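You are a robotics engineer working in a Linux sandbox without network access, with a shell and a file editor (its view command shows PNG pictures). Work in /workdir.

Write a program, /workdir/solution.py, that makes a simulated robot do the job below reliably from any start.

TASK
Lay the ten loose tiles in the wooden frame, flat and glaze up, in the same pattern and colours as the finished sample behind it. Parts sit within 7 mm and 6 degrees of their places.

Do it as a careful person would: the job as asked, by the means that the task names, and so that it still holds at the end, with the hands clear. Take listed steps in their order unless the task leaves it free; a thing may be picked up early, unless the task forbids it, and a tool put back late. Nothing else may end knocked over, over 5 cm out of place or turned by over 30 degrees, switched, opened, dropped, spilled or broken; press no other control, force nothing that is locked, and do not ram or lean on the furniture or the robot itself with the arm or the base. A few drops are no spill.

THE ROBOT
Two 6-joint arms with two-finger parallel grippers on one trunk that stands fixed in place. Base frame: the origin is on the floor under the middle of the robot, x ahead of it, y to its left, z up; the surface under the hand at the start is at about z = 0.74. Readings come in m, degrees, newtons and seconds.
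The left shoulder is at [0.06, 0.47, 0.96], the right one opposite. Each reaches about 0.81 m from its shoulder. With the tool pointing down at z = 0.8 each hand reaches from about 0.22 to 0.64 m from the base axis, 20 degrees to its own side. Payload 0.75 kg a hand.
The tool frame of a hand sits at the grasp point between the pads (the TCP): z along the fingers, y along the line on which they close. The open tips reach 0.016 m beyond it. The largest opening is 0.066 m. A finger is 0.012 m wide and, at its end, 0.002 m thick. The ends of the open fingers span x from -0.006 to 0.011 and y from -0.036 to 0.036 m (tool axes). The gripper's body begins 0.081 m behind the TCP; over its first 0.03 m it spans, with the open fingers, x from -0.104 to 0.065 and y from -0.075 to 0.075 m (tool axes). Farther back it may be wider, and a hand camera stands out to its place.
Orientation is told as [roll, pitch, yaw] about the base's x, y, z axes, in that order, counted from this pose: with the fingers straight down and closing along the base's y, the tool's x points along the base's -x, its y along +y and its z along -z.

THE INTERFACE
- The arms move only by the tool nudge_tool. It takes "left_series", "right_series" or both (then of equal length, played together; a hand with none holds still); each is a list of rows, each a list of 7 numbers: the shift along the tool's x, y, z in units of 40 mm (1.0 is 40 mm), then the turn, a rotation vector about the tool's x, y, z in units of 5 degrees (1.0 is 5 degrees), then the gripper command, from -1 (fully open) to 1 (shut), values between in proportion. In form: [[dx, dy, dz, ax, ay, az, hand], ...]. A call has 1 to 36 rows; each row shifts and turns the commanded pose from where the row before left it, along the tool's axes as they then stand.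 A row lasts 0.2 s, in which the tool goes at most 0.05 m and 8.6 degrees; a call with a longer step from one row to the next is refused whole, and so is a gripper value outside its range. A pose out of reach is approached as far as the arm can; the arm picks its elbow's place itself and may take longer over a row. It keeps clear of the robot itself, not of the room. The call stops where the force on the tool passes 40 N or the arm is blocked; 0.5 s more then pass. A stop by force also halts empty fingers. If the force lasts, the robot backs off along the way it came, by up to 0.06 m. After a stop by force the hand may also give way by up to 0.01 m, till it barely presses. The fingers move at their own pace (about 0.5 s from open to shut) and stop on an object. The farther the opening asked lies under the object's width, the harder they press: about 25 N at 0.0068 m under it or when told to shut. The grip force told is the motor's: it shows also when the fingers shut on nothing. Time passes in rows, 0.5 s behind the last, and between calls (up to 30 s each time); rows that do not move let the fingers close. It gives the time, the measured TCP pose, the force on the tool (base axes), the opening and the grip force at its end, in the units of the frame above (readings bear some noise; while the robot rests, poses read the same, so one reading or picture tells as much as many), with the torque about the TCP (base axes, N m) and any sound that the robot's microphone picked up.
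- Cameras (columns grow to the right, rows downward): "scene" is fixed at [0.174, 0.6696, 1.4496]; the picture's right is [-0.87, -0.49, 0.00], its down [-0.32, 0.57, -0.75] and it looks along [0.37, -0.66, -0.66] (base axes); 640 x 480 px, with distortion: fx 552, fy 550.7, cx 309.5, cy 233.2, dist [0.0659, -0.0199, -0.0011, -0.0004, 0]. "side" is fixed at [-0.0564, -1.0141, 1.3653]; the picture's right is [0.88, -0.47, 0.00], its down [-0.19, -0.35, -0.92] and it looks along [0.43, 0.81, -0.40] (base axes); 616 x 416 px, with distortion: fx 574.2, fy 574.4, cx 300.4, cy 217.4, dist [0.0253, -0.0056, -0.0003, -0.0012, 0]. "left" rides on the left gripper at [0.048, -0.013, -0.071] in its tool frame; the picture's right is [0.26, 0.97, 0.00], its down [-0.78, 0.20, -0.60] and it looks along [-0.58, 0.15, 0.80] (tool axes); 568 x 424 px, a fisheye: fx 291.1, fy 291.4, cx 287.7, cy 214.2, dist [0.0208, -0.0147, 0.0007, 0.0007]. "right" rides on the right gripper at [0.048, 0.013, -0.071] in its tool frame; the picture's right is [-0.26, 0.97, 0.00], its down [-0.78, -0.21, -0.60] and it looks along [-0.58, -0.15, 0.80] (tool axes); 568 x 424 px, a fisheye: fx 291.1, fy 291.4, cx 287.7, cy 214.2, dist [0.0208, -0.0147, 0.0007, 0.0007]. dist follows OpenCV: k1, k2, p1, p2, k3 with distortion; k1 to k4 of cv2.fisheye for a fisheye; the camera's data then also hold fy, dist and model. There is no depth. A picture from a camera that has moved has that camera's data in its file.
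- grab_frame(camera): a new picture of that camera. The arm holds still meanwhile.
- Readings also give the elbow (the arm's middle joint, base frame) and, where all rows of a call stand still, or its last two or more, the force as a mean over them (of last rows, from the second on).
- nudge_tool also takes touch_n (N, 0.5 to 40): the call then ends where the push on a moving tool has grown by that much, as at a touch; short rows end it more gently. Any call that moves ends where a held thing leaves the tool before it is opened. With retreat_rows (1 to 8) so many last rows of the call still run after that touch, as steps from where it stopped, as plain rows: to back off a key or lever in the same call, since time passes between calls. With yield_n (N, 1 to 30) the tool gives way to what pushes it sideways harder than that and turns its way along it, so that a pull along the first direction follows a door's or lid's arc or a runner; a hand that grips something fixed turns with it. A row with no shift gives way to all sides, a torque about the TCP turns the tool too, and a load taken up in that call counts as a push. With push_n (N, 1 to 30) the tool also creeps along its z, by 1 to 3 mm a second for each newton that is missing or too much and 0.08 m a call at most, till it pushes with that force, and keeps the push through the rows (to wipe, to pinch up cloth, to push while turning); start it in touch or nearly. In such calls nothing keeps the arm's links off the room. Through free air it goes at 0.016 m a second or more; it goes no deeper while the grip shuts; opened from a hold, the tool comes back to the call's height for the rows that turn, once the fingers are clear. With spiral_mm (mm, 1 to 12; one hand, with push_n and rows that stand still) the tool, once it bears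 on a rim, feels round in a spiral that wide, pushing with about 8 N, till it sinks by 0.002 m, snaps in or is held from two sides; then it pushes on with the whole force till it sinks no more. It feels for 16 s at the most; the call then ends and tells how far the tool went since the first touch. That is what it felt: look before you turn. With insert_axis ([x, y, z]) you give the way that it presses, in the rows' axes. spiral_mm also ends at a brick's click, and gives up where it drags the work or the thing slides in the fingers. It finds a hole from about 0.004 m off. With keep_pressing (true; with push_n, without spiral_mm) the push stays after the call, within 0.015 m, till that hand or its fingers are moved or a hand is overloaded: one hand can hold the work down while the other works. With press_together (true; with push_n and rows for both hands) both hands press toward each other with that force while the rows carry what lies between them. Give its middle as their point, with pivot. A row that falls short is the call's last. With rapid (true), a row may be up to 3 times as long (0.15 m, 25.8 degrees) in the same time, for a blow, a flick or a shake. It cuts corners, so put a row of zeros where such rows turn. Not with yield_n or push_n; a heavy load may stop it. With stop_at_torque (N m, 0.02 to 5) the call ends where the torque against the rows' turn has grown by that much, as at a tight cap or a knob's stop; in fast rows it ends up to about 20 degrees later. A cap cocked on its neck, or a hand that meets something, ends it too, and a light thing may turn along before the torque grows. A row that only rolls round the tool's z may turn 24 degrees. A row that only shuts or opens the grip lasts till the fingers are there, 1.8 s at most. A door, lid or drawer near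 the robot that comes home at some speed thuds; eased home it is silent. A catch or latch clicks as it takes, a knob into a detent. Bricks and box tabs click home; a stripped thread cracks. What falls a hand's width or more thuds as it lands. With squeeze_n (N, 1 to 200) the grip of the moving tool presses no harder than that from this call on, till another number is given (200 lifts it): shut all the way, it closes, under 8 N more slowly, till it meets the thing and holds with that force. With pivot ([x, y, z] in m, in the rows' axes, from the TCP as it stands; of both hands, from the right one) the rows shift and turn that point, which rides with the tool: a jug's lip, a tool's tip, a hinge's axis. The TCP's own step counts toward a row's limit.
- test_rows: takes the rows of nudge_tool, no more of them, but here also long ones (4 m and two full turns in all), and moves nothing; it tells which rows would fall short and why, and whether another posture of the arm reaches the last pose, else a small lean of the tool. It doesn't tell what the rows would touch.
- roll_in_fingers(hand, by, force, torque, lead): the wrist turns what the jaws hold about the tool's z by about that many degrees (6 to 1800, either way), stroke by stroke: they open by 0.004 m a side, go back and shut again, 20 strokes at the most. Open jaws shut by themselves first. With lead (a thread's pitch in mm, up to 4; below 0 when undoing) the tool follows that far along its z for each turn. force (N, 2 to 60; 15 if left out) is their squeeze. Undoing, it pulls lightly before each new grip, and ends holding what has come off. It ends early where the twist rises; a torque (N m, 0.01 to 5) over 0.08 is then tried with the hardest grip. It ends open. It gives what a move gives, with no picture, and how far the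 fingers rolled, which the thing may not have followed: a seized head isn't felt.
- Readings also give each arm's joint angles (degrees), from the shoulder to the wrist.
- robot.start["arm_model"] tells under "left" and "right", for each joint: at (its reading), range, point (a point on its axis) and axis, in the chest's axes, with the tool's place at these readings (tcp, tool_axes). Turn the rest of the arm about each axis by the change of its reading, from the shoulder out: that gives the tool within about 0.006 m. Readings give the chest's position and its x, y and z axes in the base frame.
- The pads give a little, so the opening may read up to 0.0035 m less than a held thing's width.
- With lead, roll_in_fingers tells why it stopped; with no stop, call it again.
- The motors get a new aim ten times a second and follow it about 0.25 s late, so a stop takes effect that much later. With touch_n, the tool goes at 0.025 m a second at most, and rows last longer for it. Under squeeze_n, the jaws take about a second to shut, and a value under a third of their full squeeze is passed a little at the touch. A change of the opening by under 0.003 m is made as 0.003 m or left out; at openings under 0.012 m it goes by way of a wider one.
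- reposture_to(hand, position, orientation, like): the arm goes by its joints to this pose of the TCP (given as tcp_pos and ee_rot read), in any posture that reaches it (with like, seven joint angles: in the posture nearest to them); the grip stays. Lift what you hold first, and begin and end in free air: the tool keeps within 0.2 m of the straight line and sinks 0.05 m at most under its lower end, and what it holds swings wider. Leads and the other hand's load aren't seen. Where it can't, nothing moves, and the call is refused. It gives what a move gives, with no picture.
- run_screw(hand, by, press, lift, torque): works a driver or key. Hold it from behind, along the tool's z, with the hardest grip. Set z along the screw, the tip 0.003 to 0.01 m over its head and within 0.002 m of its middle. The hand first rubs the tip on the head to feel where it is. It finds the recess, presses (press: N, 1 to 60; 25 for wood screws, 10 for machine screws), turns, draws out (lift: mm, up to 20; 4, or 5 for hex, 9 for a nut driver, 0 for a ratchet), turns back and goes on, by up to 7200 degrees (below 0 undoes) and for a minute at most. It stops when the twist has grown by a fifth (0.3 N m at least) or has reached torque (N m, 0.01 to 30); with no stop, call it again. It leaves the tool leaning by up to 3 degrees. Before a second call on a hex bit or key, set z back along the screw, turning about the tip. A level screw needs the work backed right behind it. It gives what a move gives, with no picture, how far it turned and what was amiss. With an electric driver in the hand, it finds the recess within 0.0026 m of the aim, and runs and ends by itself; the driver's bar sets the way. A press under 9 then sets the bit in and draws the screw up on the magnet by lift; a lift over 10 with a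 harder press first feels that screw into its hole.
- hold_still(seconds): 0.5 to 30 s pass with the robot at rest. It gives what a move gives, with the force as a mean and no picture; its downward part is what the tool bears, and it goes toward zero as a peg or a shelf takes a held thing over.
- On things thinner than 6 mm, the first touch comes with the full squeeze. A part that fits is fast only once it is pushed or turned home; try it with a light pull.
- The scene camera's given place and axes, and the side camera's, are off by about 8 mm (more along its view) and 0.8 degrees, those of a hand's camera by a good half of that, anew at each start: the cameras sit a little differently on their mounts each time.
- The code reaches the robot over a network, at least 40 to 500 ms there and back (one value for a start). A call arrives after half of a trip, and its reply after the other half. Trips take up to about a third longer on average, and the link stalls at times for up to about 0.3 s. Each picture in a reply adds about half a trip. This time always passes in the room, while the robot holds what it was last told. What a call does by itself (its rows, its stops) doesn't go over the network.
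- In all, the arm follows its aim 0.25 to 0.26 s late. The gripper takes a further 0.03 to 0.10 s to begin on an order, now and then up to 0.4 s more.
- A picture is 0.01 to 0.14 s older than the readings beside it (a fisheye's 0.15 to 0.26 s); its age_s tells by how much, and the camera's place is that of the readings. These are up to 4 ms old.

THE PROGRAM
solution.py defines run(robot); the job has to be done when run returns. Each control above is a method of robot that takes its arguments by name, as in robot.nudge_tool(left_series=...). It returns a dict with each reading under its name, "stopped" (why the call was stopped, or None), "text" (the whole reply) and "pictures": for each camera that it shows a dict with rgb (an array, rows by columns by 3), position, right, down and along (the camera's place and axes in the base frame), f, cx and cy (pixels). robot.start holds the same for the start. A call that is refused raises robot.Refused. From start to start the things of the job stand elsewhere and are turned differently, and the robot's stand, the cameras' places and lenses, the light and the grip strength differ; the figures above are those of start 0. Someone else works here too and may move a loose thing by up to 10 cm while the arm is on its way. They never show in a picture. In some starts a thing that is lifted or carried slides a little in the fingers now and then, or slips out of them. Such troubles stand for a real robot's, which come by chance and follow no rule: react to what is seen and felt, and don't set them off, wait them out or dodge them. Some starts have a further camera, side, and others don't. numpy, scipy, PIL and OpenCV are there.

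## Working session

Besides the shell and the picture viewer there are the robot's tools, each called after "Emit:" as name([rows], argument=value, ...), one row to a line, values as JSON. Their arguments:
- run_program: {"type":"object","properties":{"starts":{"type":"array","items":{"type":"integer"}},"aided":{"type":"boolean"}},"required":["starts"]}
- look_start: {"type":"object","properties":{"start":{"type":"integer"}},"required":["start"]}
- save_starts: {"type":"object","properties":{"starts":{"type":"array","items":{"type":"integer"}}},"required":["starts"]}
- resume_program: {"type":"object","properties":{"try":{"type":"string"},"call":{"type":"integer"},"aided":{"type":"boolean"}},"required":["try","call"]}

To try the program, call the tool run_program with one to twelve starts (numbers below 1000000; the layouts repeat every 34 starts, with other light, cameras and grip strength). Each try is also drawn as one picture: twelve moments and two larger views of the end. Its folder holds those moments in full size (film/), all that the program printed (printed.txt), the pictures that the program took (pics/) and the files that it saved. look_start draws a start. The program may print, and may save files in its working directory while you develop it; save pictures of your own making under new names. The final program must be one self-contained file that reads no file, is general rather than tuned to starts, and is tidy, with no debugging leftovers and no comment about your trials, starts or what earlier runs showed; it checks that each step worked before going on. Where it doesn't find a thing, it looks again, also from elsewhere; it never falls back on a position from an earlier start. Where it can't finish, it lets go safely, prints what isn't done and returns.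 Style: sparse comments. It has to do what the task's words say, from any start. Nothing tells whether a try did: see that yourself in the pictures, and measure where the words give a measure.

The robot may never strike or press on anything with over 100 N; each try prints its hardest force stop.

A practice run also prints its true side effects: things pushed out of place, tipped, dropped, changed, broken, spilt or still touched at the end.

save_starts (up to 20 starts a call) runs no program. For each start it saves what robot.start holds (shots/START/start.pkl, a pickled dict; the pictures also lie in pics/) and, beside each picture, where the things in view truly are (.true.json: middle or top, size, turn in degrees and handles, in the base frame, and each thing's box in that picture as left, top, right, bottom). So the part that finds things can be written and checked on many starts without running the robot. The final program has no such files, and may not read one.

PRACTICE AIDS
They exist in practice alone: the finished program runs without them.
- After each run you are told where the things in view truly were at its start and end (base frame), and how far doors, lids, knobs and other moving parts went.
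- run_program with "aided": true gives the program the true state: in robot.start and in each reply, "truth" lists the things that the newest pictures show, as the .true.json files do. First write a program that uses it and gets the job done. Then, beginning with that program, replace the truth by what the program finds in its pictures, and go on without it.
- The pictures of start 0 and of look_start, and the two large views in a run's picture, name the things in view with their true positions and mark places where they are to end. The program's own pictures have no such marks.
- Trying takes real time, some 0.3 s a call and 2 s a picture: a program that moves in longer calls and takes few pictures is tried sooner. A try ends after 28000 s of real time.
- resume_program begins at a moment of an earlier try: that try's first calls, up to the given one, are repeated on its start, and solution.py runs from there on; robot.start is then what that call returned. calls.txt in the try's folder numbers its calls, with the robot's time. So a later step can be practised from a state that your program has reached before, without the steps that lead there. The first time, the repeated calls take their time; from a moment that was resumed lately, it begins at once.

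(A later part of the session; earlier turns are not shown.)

```bash
cd /workdir/dev && cat p5_world.py
```

```text
class World:
    """What the pictures have shown of the frame, the tiles and the sample."""

    def __init__(self, frame):
        self.frame, self.tiles, self.sighted, self.readings = frame, [], [], []
        self.board = Body([frame.p[0] + 0.01, frame.p[1], BOARD_Z - BOARD_HALF[2]], frame.yaw, [(np.zeros(3), BOARD_HALF, "wood")])
        table = (UP * TABLE_Z, np.eye(3), 2 * LEVEL)
        easel = (np.r_[frame.p[:2] + [0.25, 0], SAMPLE_Z], turn([0, -SAMPLE_SLOPE, 0]), np.array([0.18, 0.2, 0.003]))
        self.furniture = [table, easel] + self.board.boxes()

    @property
    def bodies(self):
        return [self.frame] + [tile for tile in self.tiles if tile.found]

    def boxes(self, without=None):
        return self.furniture + [box for body in self.bodies if body is not without for box in body.boxes()]

    def walls(self, without, level):
        """The boxes that stand above that level."""
        return [box for box in self.boxes(without) if box[0][2] + box[2][2] > level + 0.003]

    def level(self, p):
        """Height of what a tile with this middle would lie on."""
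        framed = (np.abs(self.frame.local(p)[..., :2]) < FRAME_IN).all(-1)
        return np.where(framed, FLOOR_Z, np.where(self.on_board(p, 0), BOARD_Z, TABLE_Z))

    def on_board(self, p, margin):
        return (np.abs(self.board.local(p)[..., :2]) < BOARD_HALF[:2] + margin).all(-1)

    def lay(self, tile):
        level = self.level(tile.p)
        tile.p, tile.R, tile.flat = tile.p * LEVEL + UP * (level + THICK / 2), about_z(tile.yaw), True
        tile.carrier = self.frame if level == FLOOR_Z else None

    def refit(self, view, tile, shift=0.007, spin=6 * DEG):
        """Seek a tile near its place, lying flat or else propped on something; keep a pose only if it fits."""
        bodies = self.bodies if tile in self.bodies else self.bodies + [tile]
        before, rating = (tile.p, tile.R, tile.flat), (tile.fit, tile.shown)
        reach = int(np.clip(2.2 * shift * view.f[0] / np.linalg.norm(tile.p - view.p), 6, 60))
        best = 0.0, before, rating
        for flat in (True, False):
            tile.p, tile.R, tile.flat = before
            if flat or tile.flat:
                self.lay(tile)
            if not flat and tile.flat:
                tile.p, tile.flat = tile.p + UP * 0.004, False
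            root = flat_root(shift, spin) if flat else np.diag([shift, shift, 0.004, 8 * DEG, 8 * DEG, spin])
            edges = align(view, bodies, [tile], {tile: root}, ((reach, 50 if flat else 150), (max(reach // 4, 4), 10), (3, 1)))
            if edges:
                score = edges.rate(tile) - self.oddness(tile)
                if score > max(best[0], 0.42) and tile.shown >= 3 and tile.fit > 0.3:
                    best = score, (tile.p, tile.R, flat), (tile.fit, tile.shown)
            if best[0] > 0.72:
                break
        (tile.p, tile.R, tile.flat), (tile.fit, tile.shown) = best[1:]
        if tile.flat or not self.raised(tile):
            self.lay(tile)
        return best[0]

    def oddness(self, tile):
        """How much speaks against a tile's pose: cutting into a wall, hovering, or being propped at all."""
        level = self.level(tile.p)
        if tile.flat:
            return 40 * np.clip(-clearance(tile.place(tile.rim) - UP * 0.02, self.walls(tile, level)) - 0.003, 0, 0.003)
        low = tile.place(tile.corners)[:, 2].min() - level
        hover = max(abs(self.support(tile)) - 0.003, min(low - 0.0015, 0.006 - low), 0)
        return 0.08 + 40 * hover + 0.1 * (not self.raised(tile))

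    def refit_held(self, view, tile, grip, across):
        """Let a held tile slide and swing between the pads if that fits clearly better; gives the root of its pose covariance."""
        axes = np.array([np.cross(across, tile.R[:, 2]), across, tile.R[:, 2]]).T
        twists = np.block([[axes, np.cross(axes.T, tile.p - grip).T], [np.zeros((3, 3)), axes]])
        still = twists * [0.0012, 0.0007, 0.001, DEG, 1.5 * DEG, DEG]
        moved = twists * [0.003, 0.001, 0.002, DEG, 3.5 * DEG, DEG]
        p, R, options = tile.p, tile.R, []
        changes = itertools.product([moved], np.linspace(-0.012, 0.012, 5), (-6 * DEG, 0, 6 * DEG))
        for root, slide, swing in [(still, 0, 0), *changes]:
            Q = turn(across * swing)
            tile.p, tile.R = grip + Q @ (p + axes[:, 0] * slide - grip), Q @ R
            edges = align(view, self.bodies, [tile], {tile: root}, ((8 if root is still else 20, 30), (6, 5), (3, 1)))
            options.append(((edges.fit.mean() if edges else 0) - 0.08 * (root is moved) - 5 * abs(slide), tile.p, tile.R))
        _, tile.p, tile.R = max(options, key=lambda option: option[0])
        return still

    def raised(self, tile):
        """Whether a corner of a tile is high enough to rest on a rail or on another tile."""
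        return tile.place(tile.corners)[:, 2].max() > self.level(tile.p) + THICK + 0.0048

    def support(self, tile):
        """How far a tile's underside hovers over the things beneath it."""
        return clearance(tile.place(tile.rim * 0.97 - UP * THICK / 2), self.boxes(tile))

    def observe(self, view, root, loose, held=None):
        """Fit the view and all bodies together, those in loose less bound to their places; None if that fails."""
        bodies = self.bodies
        before = [(body.p, body.R) for body in bodies]
        free = {view: root}
        for body in bodies:
            slack = 0.0025 if body in loose else 0.0006
            spin = slack / (0.2 if body is self.frame else 0.07)
            free[body] = held[1] if held and body is held[0] else flat_root(slack, spin) if body.flat else full_root(slack, spin)
        edges = align(view, bodies, bodies, free, ((16, 20), (5, 1), (3, 1)) if view.fisheye else ((4, 1), (3, 1)))
        for body in bodies:
            body.fit, body.shown = 0.0, 0
            if edges:
                edges.rate(body)
        if edges and edges.fit.mean() > 0.35:
            for tile in bodies[1:]:
                if not (tile.flat or tile.carrier is view or self.raised(tile)):
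                    self.lay(tile)
            return edges
        for body, pose in zip(bodies, before):
            body.p, body.R = pose
        return None

    def review(self, view):
        """Seek those bodies anew that should show well and do not; one that is missed twice is lost."""
        for body in self.bodies:
            way = view.p - body.p
            plain = body.shown >= 6 and way[2] > 0.35 * np.linalg.norm(way) and body.carrier is not view
            if plain and body.fit < 0.25 and not (self.refind_frame(view) if body is self.frame else self.refit(view, body)):
                body.missed += 1
                body.found = body.missed < 2
            elif plain:
                body.missed = 0

    def refind_frame(self, view):
        """Seek the frame round its last place; the tiles in it are taken to have gone with it."""
        seen, frame = frame_in(view, self.frame.p, 0.14), self.frame
        if seen is None or seen.fit < 0.5:
            return False
        Q = seen.R @ frame.R.T
        for tile in self.tiles:
            if tile.carrier is frame:
                tile.p, tile.R = seen.p + Q @ (tile.p - frame.p), Q @ tile.R
        frame.p, frame.R, frame.found, frame.missed = seen.p, seen.R, True, 0
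        return True

    def refind_tile(self, view, tile):
        """Seek a lost tile at its last place, and else all over the board."""
        if self.refit(view, tile) > 0.6 and not self.taken(view, tile):
            tile.found, tile.missed = True, 0
            return
        for seen in self.discover(view, np.array([BOARD_Z, FLOOR_Z - 0.005, FLOOR_Z, FLOOR_Z + 0.008]) + THICK):
            lost = [tile for tile in self.tiles if not tile.found and tile.cells == seen.cells and seen.colour in (tile.colour, "white")]
            if lost:
                min(lost, key=lambda tile: np.linalg.norm(tile.p - seen.p) + (tile.colour != seen.colour)).become(seen)

    def take_stock(self, view):
        """Let a view vote for the loose tiles that it shows, and note their colours and the sample's."""
        self.tiles = []
        for seen in self.discover(view, [BOARD_Z + THICK]):
            self.tiles.append(seen)
            same = next((tile for tile in self.sighted if tile.cells == seen.cells and np.linalg.norm(tile.p - seen.p) < 0.02), None)
            if same is None:
                self.sighted.append(seen)
            else:
                same.votes += seen.votes
                same.become(same if same.found else seen)
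                same.paint(seen.hues)
        self.tiles = []
        for tile in sorted(self.sighted, key=lambda tile: -tile.votes):
            if tile.found and len(self.tiles) < TILES and not self.overlaps(tile):
                self.tiles.append(tile)
        if (wood := wood_tone(view, self.bodies, self.frame)) is not None and (reading := read_sample(view, self.frame, wood)):
            self.readings.append(reading)

    def discover(self, view, heights):
        """Yield the unknown tiles that show with their tops at these heights, the clearest first."""
        wood, options = wood_tone(view, self.bodies, self.frame), []
        for height in heights if wood is not None else []:
            for score, p, yaw, cells in tile_spots(view, self.board.p, BOARD_HALF[1] + 0.06, height):
                tile = Tile(p - UP * THICK / 2, yaw, "white", cells)
                if not self.on_board(p, 0.02) or self.taken(view, tile):
                    continue
                top = tile_hues(view, self.bodies + [tile], tile, wood)[1]
                if top is None or np.linalg.norm(top[1:] - wood[1:]) < 0.1 and top[0] < wood[0] + 0.15:
                    continue
                tile.paint(hues_of(top[1:] - wood[1:] + WOOD))
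                tile.flat = abs(self.level(p) + THICK - height) < 0.002
                fit = self.refit(view, tile, 0.004, 4 * DEG)
                tile.paint(tile_hues(view, self.bodies + [tile], tile, wood)[0])
                if fit > 0.52 and (tile.colour != "white" or top[0] > wood[0] - 0.15):
                    tile.votes = fit + score - 0.8
                    options.append(tile)
        for tile in sorted(options, key=lambda tile: -tile.votes - tile.flat):
            if not self.taken(view, tile):
                yield tile

    def overlaps(self, tile):
        inner = tile.place(tile.rim * 0.6 + UP * 0.002)
        return any((np.abs(other.local(inner)) < other.half + UP * 0.002).all(1).any() for other in self.bodies[1:])

    def taken(self, view, tile):
        """Whether a known tile already fills this one's place, or accounts for it in the picture."""
        rays = tile.place(tile.rim * 0.6 + UP * 0.002) - view.p
        who = cast(view.p, rays / np.linalg.norm(rays, axis=1)[:, None], self.bodies)[1]
        return self.overlaps(tile) or any(i and body.fit > 0.4 and (who == i).mean() > 0.7 for i, body in enumerate(self.bodies))

    def pattern(self):
        """The slots for the tiles found and in how many cells they differ from the sample; None while anything is missing."""
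        tiles = self.bodies[1:]
        if not self.readings or len(tiles) != TILES or sum(tile.cells for tile in tiles) != CELLS ** 2:
            return None
        hues = np.max([hues for hues, _ in self.readings], axis=0)
        slots = best_pattern(hues, np.mean([seams for _, seams in self.readings], axis=0), tiles)
        if slots is None:
            return None
        shown = np.array(COLOURS)[hues.argmax(1)].reshape(CELLS, CELLS)
        return slots, sum(shown[tuple(spot)] != slot.colour for slot in slots for spot in slot.spots)

    def misfit(self, slot):
        """How far a slot's tile lies from its place, and by what angle."""
        tile = slot.tile
        return (np.linalg.norm(self.frame.local(tile.p) - slot.middle),
                abs(wrap(tile.yaw - self.frame.yaw - slot.yaw, tile.period)))

    def seated(self, slot, shift, spin):
        off, turned = self.misfit(slot)
        return slot.tile.found and slot.tile.flat and off < shift and turned < spin
```

```bash
cd /workdir/dev && cat p6_plan.py
```

```text
Grasp = collections.namedtuple("Grasp", "cost arm tile point axes opening")
Push = collections.namedtuple("Push", "cost arm tile contact normal way end axes standoff")
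Landing = collections.namedtuple("Landing", "cost place R lined")

ROOM = 0.0019
PACK = 0.0024
ABREAST = 0.04
STEEPEST = 47 * DEG
SLACK = 0.003
MARGINS = (0.003, 0.0015, 0.0)


@functools.cache
def shoves(cells):
    """Straight pushes with one point, in a tile's axes: contacts, normals, ways, and the tile's pose after each mm."""
    half = Tile(np.zeros(3), 0, "white", cells).half
    rays = []
    for k, slant in itertools.product(range(4), np.arange(-20, 21, 10) * DEG):
        normal, along = heading(k * np.pi / 2), heading((k + 1) * np.pi / 2)
        n = int((np.abs(along) @ half - 0.0065) / 0.003)
        rays += [(along * 0.003 * i - normal * half, normal, heading(k * np.pi / 2 + slant)) for i in range(-n, n + 1)]
    contacts, normals, ways = map(np.array, zip(*rays))
    gyration = 0.5 * half @ half
    shift, spin, poses = np.zeros_like(ways), np.zeros(len(ways)), []
    for _ in range(23):
        lever, normal = (np.einsum("nij,nj->ni", about_z(spin), v) for v in (contacts, normals))
        inertia = gyration + (lever ** 2).sum(1)
        step = (gyration * ways + lever * (lever * ways).sum(1)[:, None]) / inertia[:, None]
        shift, spin = shift + 0.001 * step, spin + 0.001 * np.cross(lever, ways)[:, 2] / inertia
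        poses.append(np.c_[shift, spin, (step * normal).sum(1) > np.cos(30 * DEG) * np.linalg.norm(step, axis=1)])
    poses = np.stack(poses, 1)
    return contacts, normals, ways, poses[..., :3], poses[..., 3], np.logical_and.accumulate(poses[..., 4] > 0, axis=1)


def nose(R, depth, normal):
    """Where the shut fingers meet a tile's side, level from TIP, with TIP that deep under the tile's top."""
    points = hand_points(0) @ R.T
    low = points[points[:, 2] < max(depth - 0.0005, 0.001)]
    return low[low @ normal > (low @ normal).max() - 0.0007].mean(0) * LEVEL


def far_grip(tile):
    """How far behind its middle a tile may be gripped."""
    return 0.034 if tile.cells == 2 else 0.011


def push_cost(short):
    return np.minimum(short / 0.003, 1 + short / 0.02)


class Planner:
    """Chooses grasps, places to let go and pushes, within the arms' reach and clear of other things."""

    def __init__(self, world, arms, slots):
        self.world, self.arms, self.slots, self.arm = world, arms, slots, None
        self.rng = np.random.default_rng(0)
        self.assign()

    def shortfall(self, arm, slot):
        """How far short of its slot this arm would have to let a tile go."""
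        frame, shorts = self.world.frame, np.arange(0, 0.3, 0.002)
        best = shorts[-1]
        for azimuth in frame.yaw + slot.yaw + np.arange(0, 6, slot.cells * np.pi / 2):
            tips = frame.place(slot.middle - np.outer(shorts, [1, 0, 0])) - heading(azimuth) * far_grip(slot)
            best = shorts[arm.spare(tips, leaning(azimuth, STEEPEST)) > SLACK].min(initial=best)
        return best

    def assign(self):
        """Give each slot a tile, and order the slots so that the arm nearest the hardest one packs away from itself."""
        tiles, frame = self.world.tiles, self.world.frame
        nearest = [np.argmin([np.linalg.norm(arm.shoulder - tile.p) for arm in self.arms]) for tile in tiles]
        short = np.array([[self.shortfall(arm, slot) for arm in self.arms] for slot in self.slots])
        other = np.array([[100 * (slot.cells != tile.cells) + 10 * (slot.colour != tile.colour)
                           + 0.05 * np.linalg.norm(frame.place(slot.middle) - tile.p) ** 2 for tile in tiles] for slot in self.slots])
        for i, j in zip(*linear_sum_assignment(short[:, nearest] + other)):
            self.slots[i].tile = tiles[j]
        waiting, self.slots = [self.slots[i] for i in np.argsort(-short.min(1), kind="stable")], []
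        self.packing = np.array([[1, 0, 0], [0, -1 if waiting[0].middle[1] > 0 else 1, 0]])
        while waiting:
            self.slots.append(next(slot for slot in waiting
                                   if not any(slot.borders(other, way) for other in waiting for way in self.packing)))
            waiting.remove(self.slots[-1])

    def rooms(self, slot, place):
        """Places round this one for a slot's tile, and how far it stays from each nearby wall there."""
        frame, steps = self.world.frame, np.arange(-0.008, 0.0081, 0.0005)
        places = place + np.c_[grid(steps, steps), np.zeros(len(steps) ** 2)] @ frame.R.T
        rims = places[:, None] + slot.tile.rim @ about_z(frame.yaw + slot.yaw).T - UP * 0.003
        walls = self.world.walls(slot.tile, FLOOR_Z)
        return places, gaps(rims, [box for box, gap in zip(walls, gaps(rims[len(rims) // 2], walls)) if gap.min() < 0.014]).min(-1)

    def berth(self, slot):
        """The place to lower a slot's tile into that best keeps off its neighbours, and the room left there."""
        middle = self.world.frame.place(slot.middle)
        places, room = self.rooms(slot, middle)
        best = ((np.exp(-room / 0.00055) + 0.3 * np.exp(-room / 0.002)).sum(0) + 1200 * ((places - middle) ** 2).sum(1)).argmin()
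        return places[best], room[:, best].min(initial=0.01)

    def home(self, slot):
        """A slot's middle, packed toward the tiles laid before so as to leave room for those to come."""
        ways = [way for way in self.packing if any(slot.borders(other, -way) for other in self.slots)]
        return self.world.frame.place(slot.middle + sum(way * min(self.play(slot, way) - 0.001, PACK) for way in ways))

    def snug(self, arm, slot, landing, hold):
        """The landing after sliding the lowered tile toward its home, as far as room and reach allow."""
        frame, home = self.world.frame, self.home(slot)
        if not landing.lined or np.linalg.norm(home - landing.place) > ABREAST:
            return landing
        places, room = self.rooms(slot, landing.place)
        short = np.abs((places - home) @ frame.R).sum(1) + 0.3 * np.linalg.norm(places - landing.place, axis=1)
        short += 3 * np.maximum(0.0004 - room, 0).sum(0) + (arm.spare(places - landing.R @ hold[0] + UP * 0.005, landing.R) < 0.001)
        return landing._replace(place=places[short.argmin()])

    def lack(self, arm, tile, places, yaws):
        """How much reach and finger room this arm lacks to grasp a tile that lies flat at these poses."""
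        boxes, best = self.world.walls(tile, BOARD_Z), np.full(len(places), np.inf)
        for way in np.arange(0, 6, tile.period):
            spins = about_z(yaws + way)
            tips, R = places - spins[:, :, 0] * far_grip(tile), spins @ leaning(0, STEEPEST)
            lack = np.maximum(SLACK + 0.005 - arm.spare(tips, R), 0)
            near = lack < 0.02
            room = clearance(tips[near, None] + hand_points(0.061, 0.005) @ R[near].transpose(0, 2, 1), boxes)
            lack[near] += 3 * np.maximum(0.004 - room, 0)
            best = np.minimum(best, lack + 0.03 * ~near)
        return best

    def spots(self, slot):
        """Where a slot's tile may be let go, with the cost of finishing from there: in its slot, short of it, or for the other arm."""
        world, frame, tile = self.world, self.world.frame, slot.tile
        (berth, room), shorts = self.berth(slot), np.arange(0, 0.16, 0.002)
        line, yaw = berth - np.outer(shorts, frame.R[:, 0]), frame.yaw + slot.yaw
        free = clearance(line[:, None] + tile.rim @ about_z(yaw).T, world.walls(tile, FLOOR_Z)) > min(room, 0.0015) - 0.0012
        free = np.logical_and.accumulate(free | (shorts == 0))
        places, yaws, costs, lined = line[free], np.full(free.sum(), yaw), push_cost(shorts[free]), free.sum()
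        aside = grid(np.arange(-0.09, 0.07, 0.02), np.arange(-0.33, 0.34, 0.02))
        aside = frame.place(np.c_[aside, np.zeros(len(aside))])
        aside[:, 2] = world.level(aside) + THICK / 2
        for yaw, level in itertools.product(frame.yaw + np.arange(0, tile.period, np.pi / 2), (BOARD_Z, FLOOR_Z)):
            rims = aside[:, None] + tile.rim @ about_z(yaw).T
            free = (world.level(rims) == level).all(1) & (clearance(rims, world.walls(tile, level)) > 0.004)
            free &= gaps(rims - UP * 0.02, world.walls(tile, level)[1:]).min(axis=(0, 2)) > 0.012
            places, yaws, costs = np.r_[places, aside[free]], np.r_[yaws, [yaw] * free.sum()], np.r_[costs, [12] * free.sum()]
        for arm in self.arms:
            onward = 2.6 + push_cost(self.shortfall(arm, slot)) + np.linalg.norm(places - berth, axis=1)
            better = np.flatnonzero(onward < costs)
            if len(better):
                better = better[self.lack(arm, tile, places[better], yaws[better]) == 0]
                costs[better] = onward[better]
        return places, yaws, costs, lined

    def landing(self, arm, tile, hold, spots, now, slack):
        """The best of the spots that the arm reaches with the tile held so, turning little from the tool axes now."""
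        places, yaws, costs, lined = spots
        options = []
        for way in np.arange(0, 6, tile.period):
            R = about_z(yaws + way) @ hold[1].T
            spare = arm.spare(places - R @ hold[0] + UP * 0.005, R)
            swing = np.arccos(np.clip(((R * now).sum((1, 2)) - 1) / 2, -1, 1))
            cost = costs + 0.1 * swing + 0.5 * np.clip(1 - spare / 0.025, 0, 1) + np.where(spare < slack, np.inf, 0)
            options.append(Landing(cost.min(), places[cost.argmin()], R[cost.argmin()], cost.argmin() < lined))
        return min(options, key=lambda option: option.cost)

    def grasps(self, tile, margin):
        boxes = self.world.boxes(tile)
        backs = np.array([0, 0.4, 0.7, 1] if tile.cells == 2 else [0, 0.5, 1]) * far_grip(tile)
        backs = backs if tile.flat else np.r_[backs, -backs[1:], 1.3 * backs[-1]]
        for arm, way, lean, back in itertools.product(self.arms, np.arange(0, 6, tile.period), np.linspace(23 * DEG, STEEPEST, 5), backs):
            point, axes = UP * max(0.003 - margin, 0) * 0.7 - heading(way) * back, leaning(way, lean)
            tip, R = tile.place(point), tile.R @ axes
            spare = arm.spare(tip, R)
            if spare < SLACK:
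                continue
            rooms = clearance(tip + np.array([hand_points(o) for o in (WIDTH, 0.057, 0.061, OPEN)]) @ R.T, boxes)
            room, opening = max((min(room, rooms[0], (o - WIDTH) / 2, 0.004), o) for room, o in zip(rooms[1:], (0.057, 0.061, OPEN)))
            if room >= margin:
                cost = (0.2 * ((lean - 32 * DEG) / (15 * DEG)) ** 2 + 0.3 * (back / far_grip(tile)) ** 2 + 300 * (0.004 - room)
                        + 0.3 * max(1 - spare / 0.025, 0) + 10 * (OPEN - opening))
                yield Grasp(cost, arm, tile, point, axes, opening)

    def transfer(self, slot, margin):
        """The grasp from which the tile gets into its slot most easily."""
        tile, spots, options = slot.tile, self.spots(slot), []
        for grasp in self.grasps(tile, margin):
            hold = -grasp.point @ grasp.axes, grasp.axes.T
            landing = self.landing(grasp.arm, tile, hold, spots, tile.R @ grasp.axes, SLACK)
            options.append((grasp._replace(cost=grasp.cost + landing.cost + self.jitter(slot)), landing, hold))
        for grasp, landing, hold in sorted(options, key=lambda option: option[0].cost):
            if (grasp.cost < np.inf and grasp.arm.postures(tile.place(grasp.point), tile.R @ grasp.axes)
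                    and grasp.arm.postures(landing.place - landing.R @ hold[0] + UP * 0.005, landing.R)):
                return grasp
        return None

    def jitter(self, slot):
        """Varies the choice once a slot has taken many tries."""
        return 0.1 * max(slot.tries - 4, 0) * self.rng.random()

    def stance(self, tile, contact, normal, way, length, margin):
        """The best way for shut fingers to make this push, given in the tile's axes, or None."""
        boxes, options = self.world.boxes(tile), []
        depth = 0.0026 + 0.7 * margin
        touch = tile.place(contact + UP * THICK / 2) - UP * depth
        normal, direction = heading(bearing(tile.R @ normal)), heading(bearing(tile.R @ way))
        for arm, swing, lean in itertools.product(self.arms, np.arange(-75, 76, 25) * DEG, np.array([5, 15, 26, 37, 47, 54]) * DEG):
            R = leaning(bearing(touch - arm.shoulder) + swing, lean)
            if arm.spare(touch + direction * length, R) < SLACK - 0.012:
                continue
            shallow, ahead, deep = (nose(R, depth + d, normal) for d in (-0.0015, 0, 0.0015))
            track = touch - ahead + np.outer([-0.007, -0.004, -0.002, length / 2, length], direction)
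            spare = arm.spare(track, R).min()
            if spare < SLACK:
                continue
            rooms = clearance(track[:, None] + hand_points(0) @ R.T, boxes)
            room, standoff = max((min(rooms[i:].min(), standoff, 0.004), standoff) for i, standoff in enumerate((0.007, 0.004, 0.002)))
            if room >= margin:
                cost = (80 * np.linalg.norm(deep - shallow) + 300 * (0.004 - room) + 0.4 * max(1 - spare / 0.04, 0) + 0.4 * (lean > STEEPEST)
                        + (0.2 * np.linalg.norm(turn_of(R @ arm.pose()[1].T)) if arm is self.arm else 0.5 + 0.1 * abs(swing)))
                end = self.world.frame.local(touch + direction * length)
                options.append(Push(cost, arm, tile, tile.local(touch), normal @ tile.R, direction @ tile.R, end, R, standoff))
        return next((push for push in sorted(options, key=lambda push: push.cost) if push.arm.postures(touch, push.axes)), None)

    def shove(self, tile, error, margin, care=1.0):
        """The push that most lessens error(places, yaws) without running the tile into anything; less care lets it rub along."""
        contacts, normals, ways, shifts, spins, sticks = shoves(tile.cells)
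        now = error(tile.p[None], np.array([tile.yaw]))[0]
        steps = np.array([1, 2, 3, 4, 5, 7, 9, 11, 13, 16, 19, 22])
        places, yaws = tile.place(shifts[:, steps]), tile.yaw + spins[:, steps]
        walls, outline = self.world.walls(tile, tile.p[2] - THICK / 2), tile.rim[::5] - UP * 0.02
        walls = [box for box, gap in zip(walls, gaps(tile.place(tile.rim), walls)) if gap.min() < 0.04]
        room = clearance(places.reshape(-1, 1, 3) + outline @ about_z(yaws.ravel()).transpose(0, 2, 1), walls).reshape(yaws.shape)
        squeeze = np.maximum.accumulate(np.maximum(min(clearance(tile.place(outline), walls), 0) - room, 0), axis=1)
        cost = error(places.reshape(-1, 3), yaws.ravel()).reshape(yaws.shape) + 2 * care * squeeze + 0.00002 * steps
        cost = np.where(sticks[:, steps] & (squeeze < 0.0025), cost, np.inf) + 0.01 * (1 - (ways * normals).sum(1))[:, None]
        refused = []
        for i, j in zip(*np.unravel_index(np.argsort(cost, axis=None), cost.shape)):
            if cost[i, j] > now - care * min(0.25 * now, 0.004) or len(refused) > 30:
                return None
            length = 0.001 * (steps[j] + 1)
            if not any(np.linalg.norm(contacts[i] - contact) < 0.007 and length > 0.6 * other for contact, other in refused):
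                push = self.stance(tile, contacts[i], normals[i], ways[i], length, margin)
                if push:
                    return push
                refused.append((contacts[i], length))
        return None

    def play(self, slot, way):
        """How far a slot's tile can go that way before its row is packed against the rail."""
        beyond = [self.play(other, way) + PITCH - WIDTH for other in self.slots if slot.borders(other, way)]
        return min(beyond, default=FRAME_IN - (CELLS * PITCH - PITCH + WIDTH) / 2)

    def widen(self, slot, berth, margin):
        """A push that moves a laid neighbour out of a slot that is too tight."""
        frame, options = self.world.frame, []
        middle = frame.local(berth)
        for axis in (0, 1):
            faces, found = [FRAME_IN - sign * middle[axis] for sign in (1, -1)], []
            for sign, other in itertools.product((1, -1), self.slots):
                way = sign * np.eye(3)[axis]
                if other.done and slot.borders(other, way):
                    rim = frame.local(other.tile.place(other.tile.rim))
                    face = ((rim - middle) @ way)[np.abs(rim - middle)[:, 1 - axis] < slot.half[1 - axis] + 0.002].min(initial=1)
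                    gain = (other.middle - middle) @ way - other.half[axis] + min(self.play(other, way), 0.004) - face
                    faces.append(face)
                    found += [(gain, other.tile, way)] * (slot.widened.count(other.tile) < 2)
            lack = ROOM + slot.half[axis] - min(faces)
            options += [(min(gain, 2 * lack + 0.002), tile, way) for gain, tile, way in found if lack > 0]
        for gain, tile, way in sorted(options, key=lambda option: -option[0]):
            if gain < 0.0012:
                break
            normal = np.round(way @ frame.R.T @ tile.R)
            across = np.cross(UP, normal)
            within = np.abs(np.cross(UP, way)) @ slot.half
            for edge in (0.011, 0.018, 0.025):
                aside = np.clip(0, *(tile.local(berth) @ across + np.array([edge - within, within - edge])))
                push = self.stance(tile, across * aside - normal * tile.half, normal, normal, gain + 0.0005, margin)
                if push:
                    slot.widened.append(tile)
                    return push
        return None

    def downhill(self, tile, goal, extra, margin):
        """A push on the raised side of a propped tile, on to the goal and that much farther, as far as there is room."""
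        normals = [heading(k * np.pi / 2) for k in range(4)]
        normals.sort(key=lambda normal: tile.R[2] @ (normal * tile.half) - 0.5 * np.clip(tile.local(goal) @ normal, -0.01, 0.01))
        for normal in normals[:2]:
            way, front = heading(bearing(tile.R @ normal)), tile.rim[tile.rim @ normal > (tile.rim @ normal).max() - 1e-6]
            runs = np.linspace(0, np.clip((goal - tile.p) @ way, 0, 0.02) + extra, 20)
            room = clearance(tile.place(front) - UP * 0.02 + runs[:, None, None] * way, self.world.walls(tile, self.world.level(tile.p)))
            length = runs[np.logical_and.accumulate(room > min(room[0], 0) - 0.004)][-1]
            push = self.stance(tile, -normal * tile.half, normal, normal, length, margin)
            if push:
                return push
        return None

    def progress(self, slot, margin):
        """The grasp or push that brings a slot's tile nearer to its place, or None."""
        frame, tile = self.world.frame, slot.tile
        (berth, room), (off, turned) = self.berth(slot), self.world.misfit(slot)
        goal, care = self.home(slot) if off < ABREAST else berth, 1.0 if margin else 0.3

        def error(places, yaws):
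            spin = np.abs(wrap(yaws - frame.yaw - slot.yaw, tile.period))
            return np.abs((places - goal) @ frame.R[:, :2]).sum(1) + 0.8 * care * spin * np.linalg.norm(tile.half)

        if room < ROOM and off > 0.02 and len(slot.widened) < 5 and (push := self.widen(slot, berth, margin)):
            return push
        if not tile.flat and off < 0.018 and turned < 15 * DEG and slot.tries % 5:
            if push := self.downhill(tile, berth, 0.003 + turned * tile.half[0], margin):
                return push
        grasp = self.transfer(slot, margin)
        if tile.flat and tile.carrier is frame:
            cost = push_cost(error(tile.p[None], np.array([tile.yaw]))[0])
            if (grasp is None or cost < 2 + grasp.cost - self.jitter(slot)) and (push := self.shove(tile, error, margin, care)):
                return push
        return grasp

    def dislodge(self, slot, margin):
        """A push that makes a tile easier to grasp, or None; near its slot only one that makes it easy."""
        def lack(places, yaws):
            least = np.min([self.lack(arm, tile, places, yaws) for arm in self.arms], axis=0)
            return least if self.world.misfit(slot)[0] > ABREAST else 0.02 * (least > 0)

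        tile = slot.tile
        return self.shove(tile, lack, margin) if tile.flat else self.downhill(tile, tile.p, 0.015, margin)

    def next_move(self, slot):
        """The move with the most room for the fingers; None if there is none, or no easy one for a tile that is nearly in place."""
        if self.world.seated(slot, *LOOSE):
            return self.progress(slot, MARGINS[0])
        options = list(itertools.product((self.progress, self.dislodge), MARGINS))
        if slot.tries % 6 == 0:
            options.sort(key=lambda option: -option[1])
        return next(filter(None, (move(slot, margin) for move, margin in options)), None)
```

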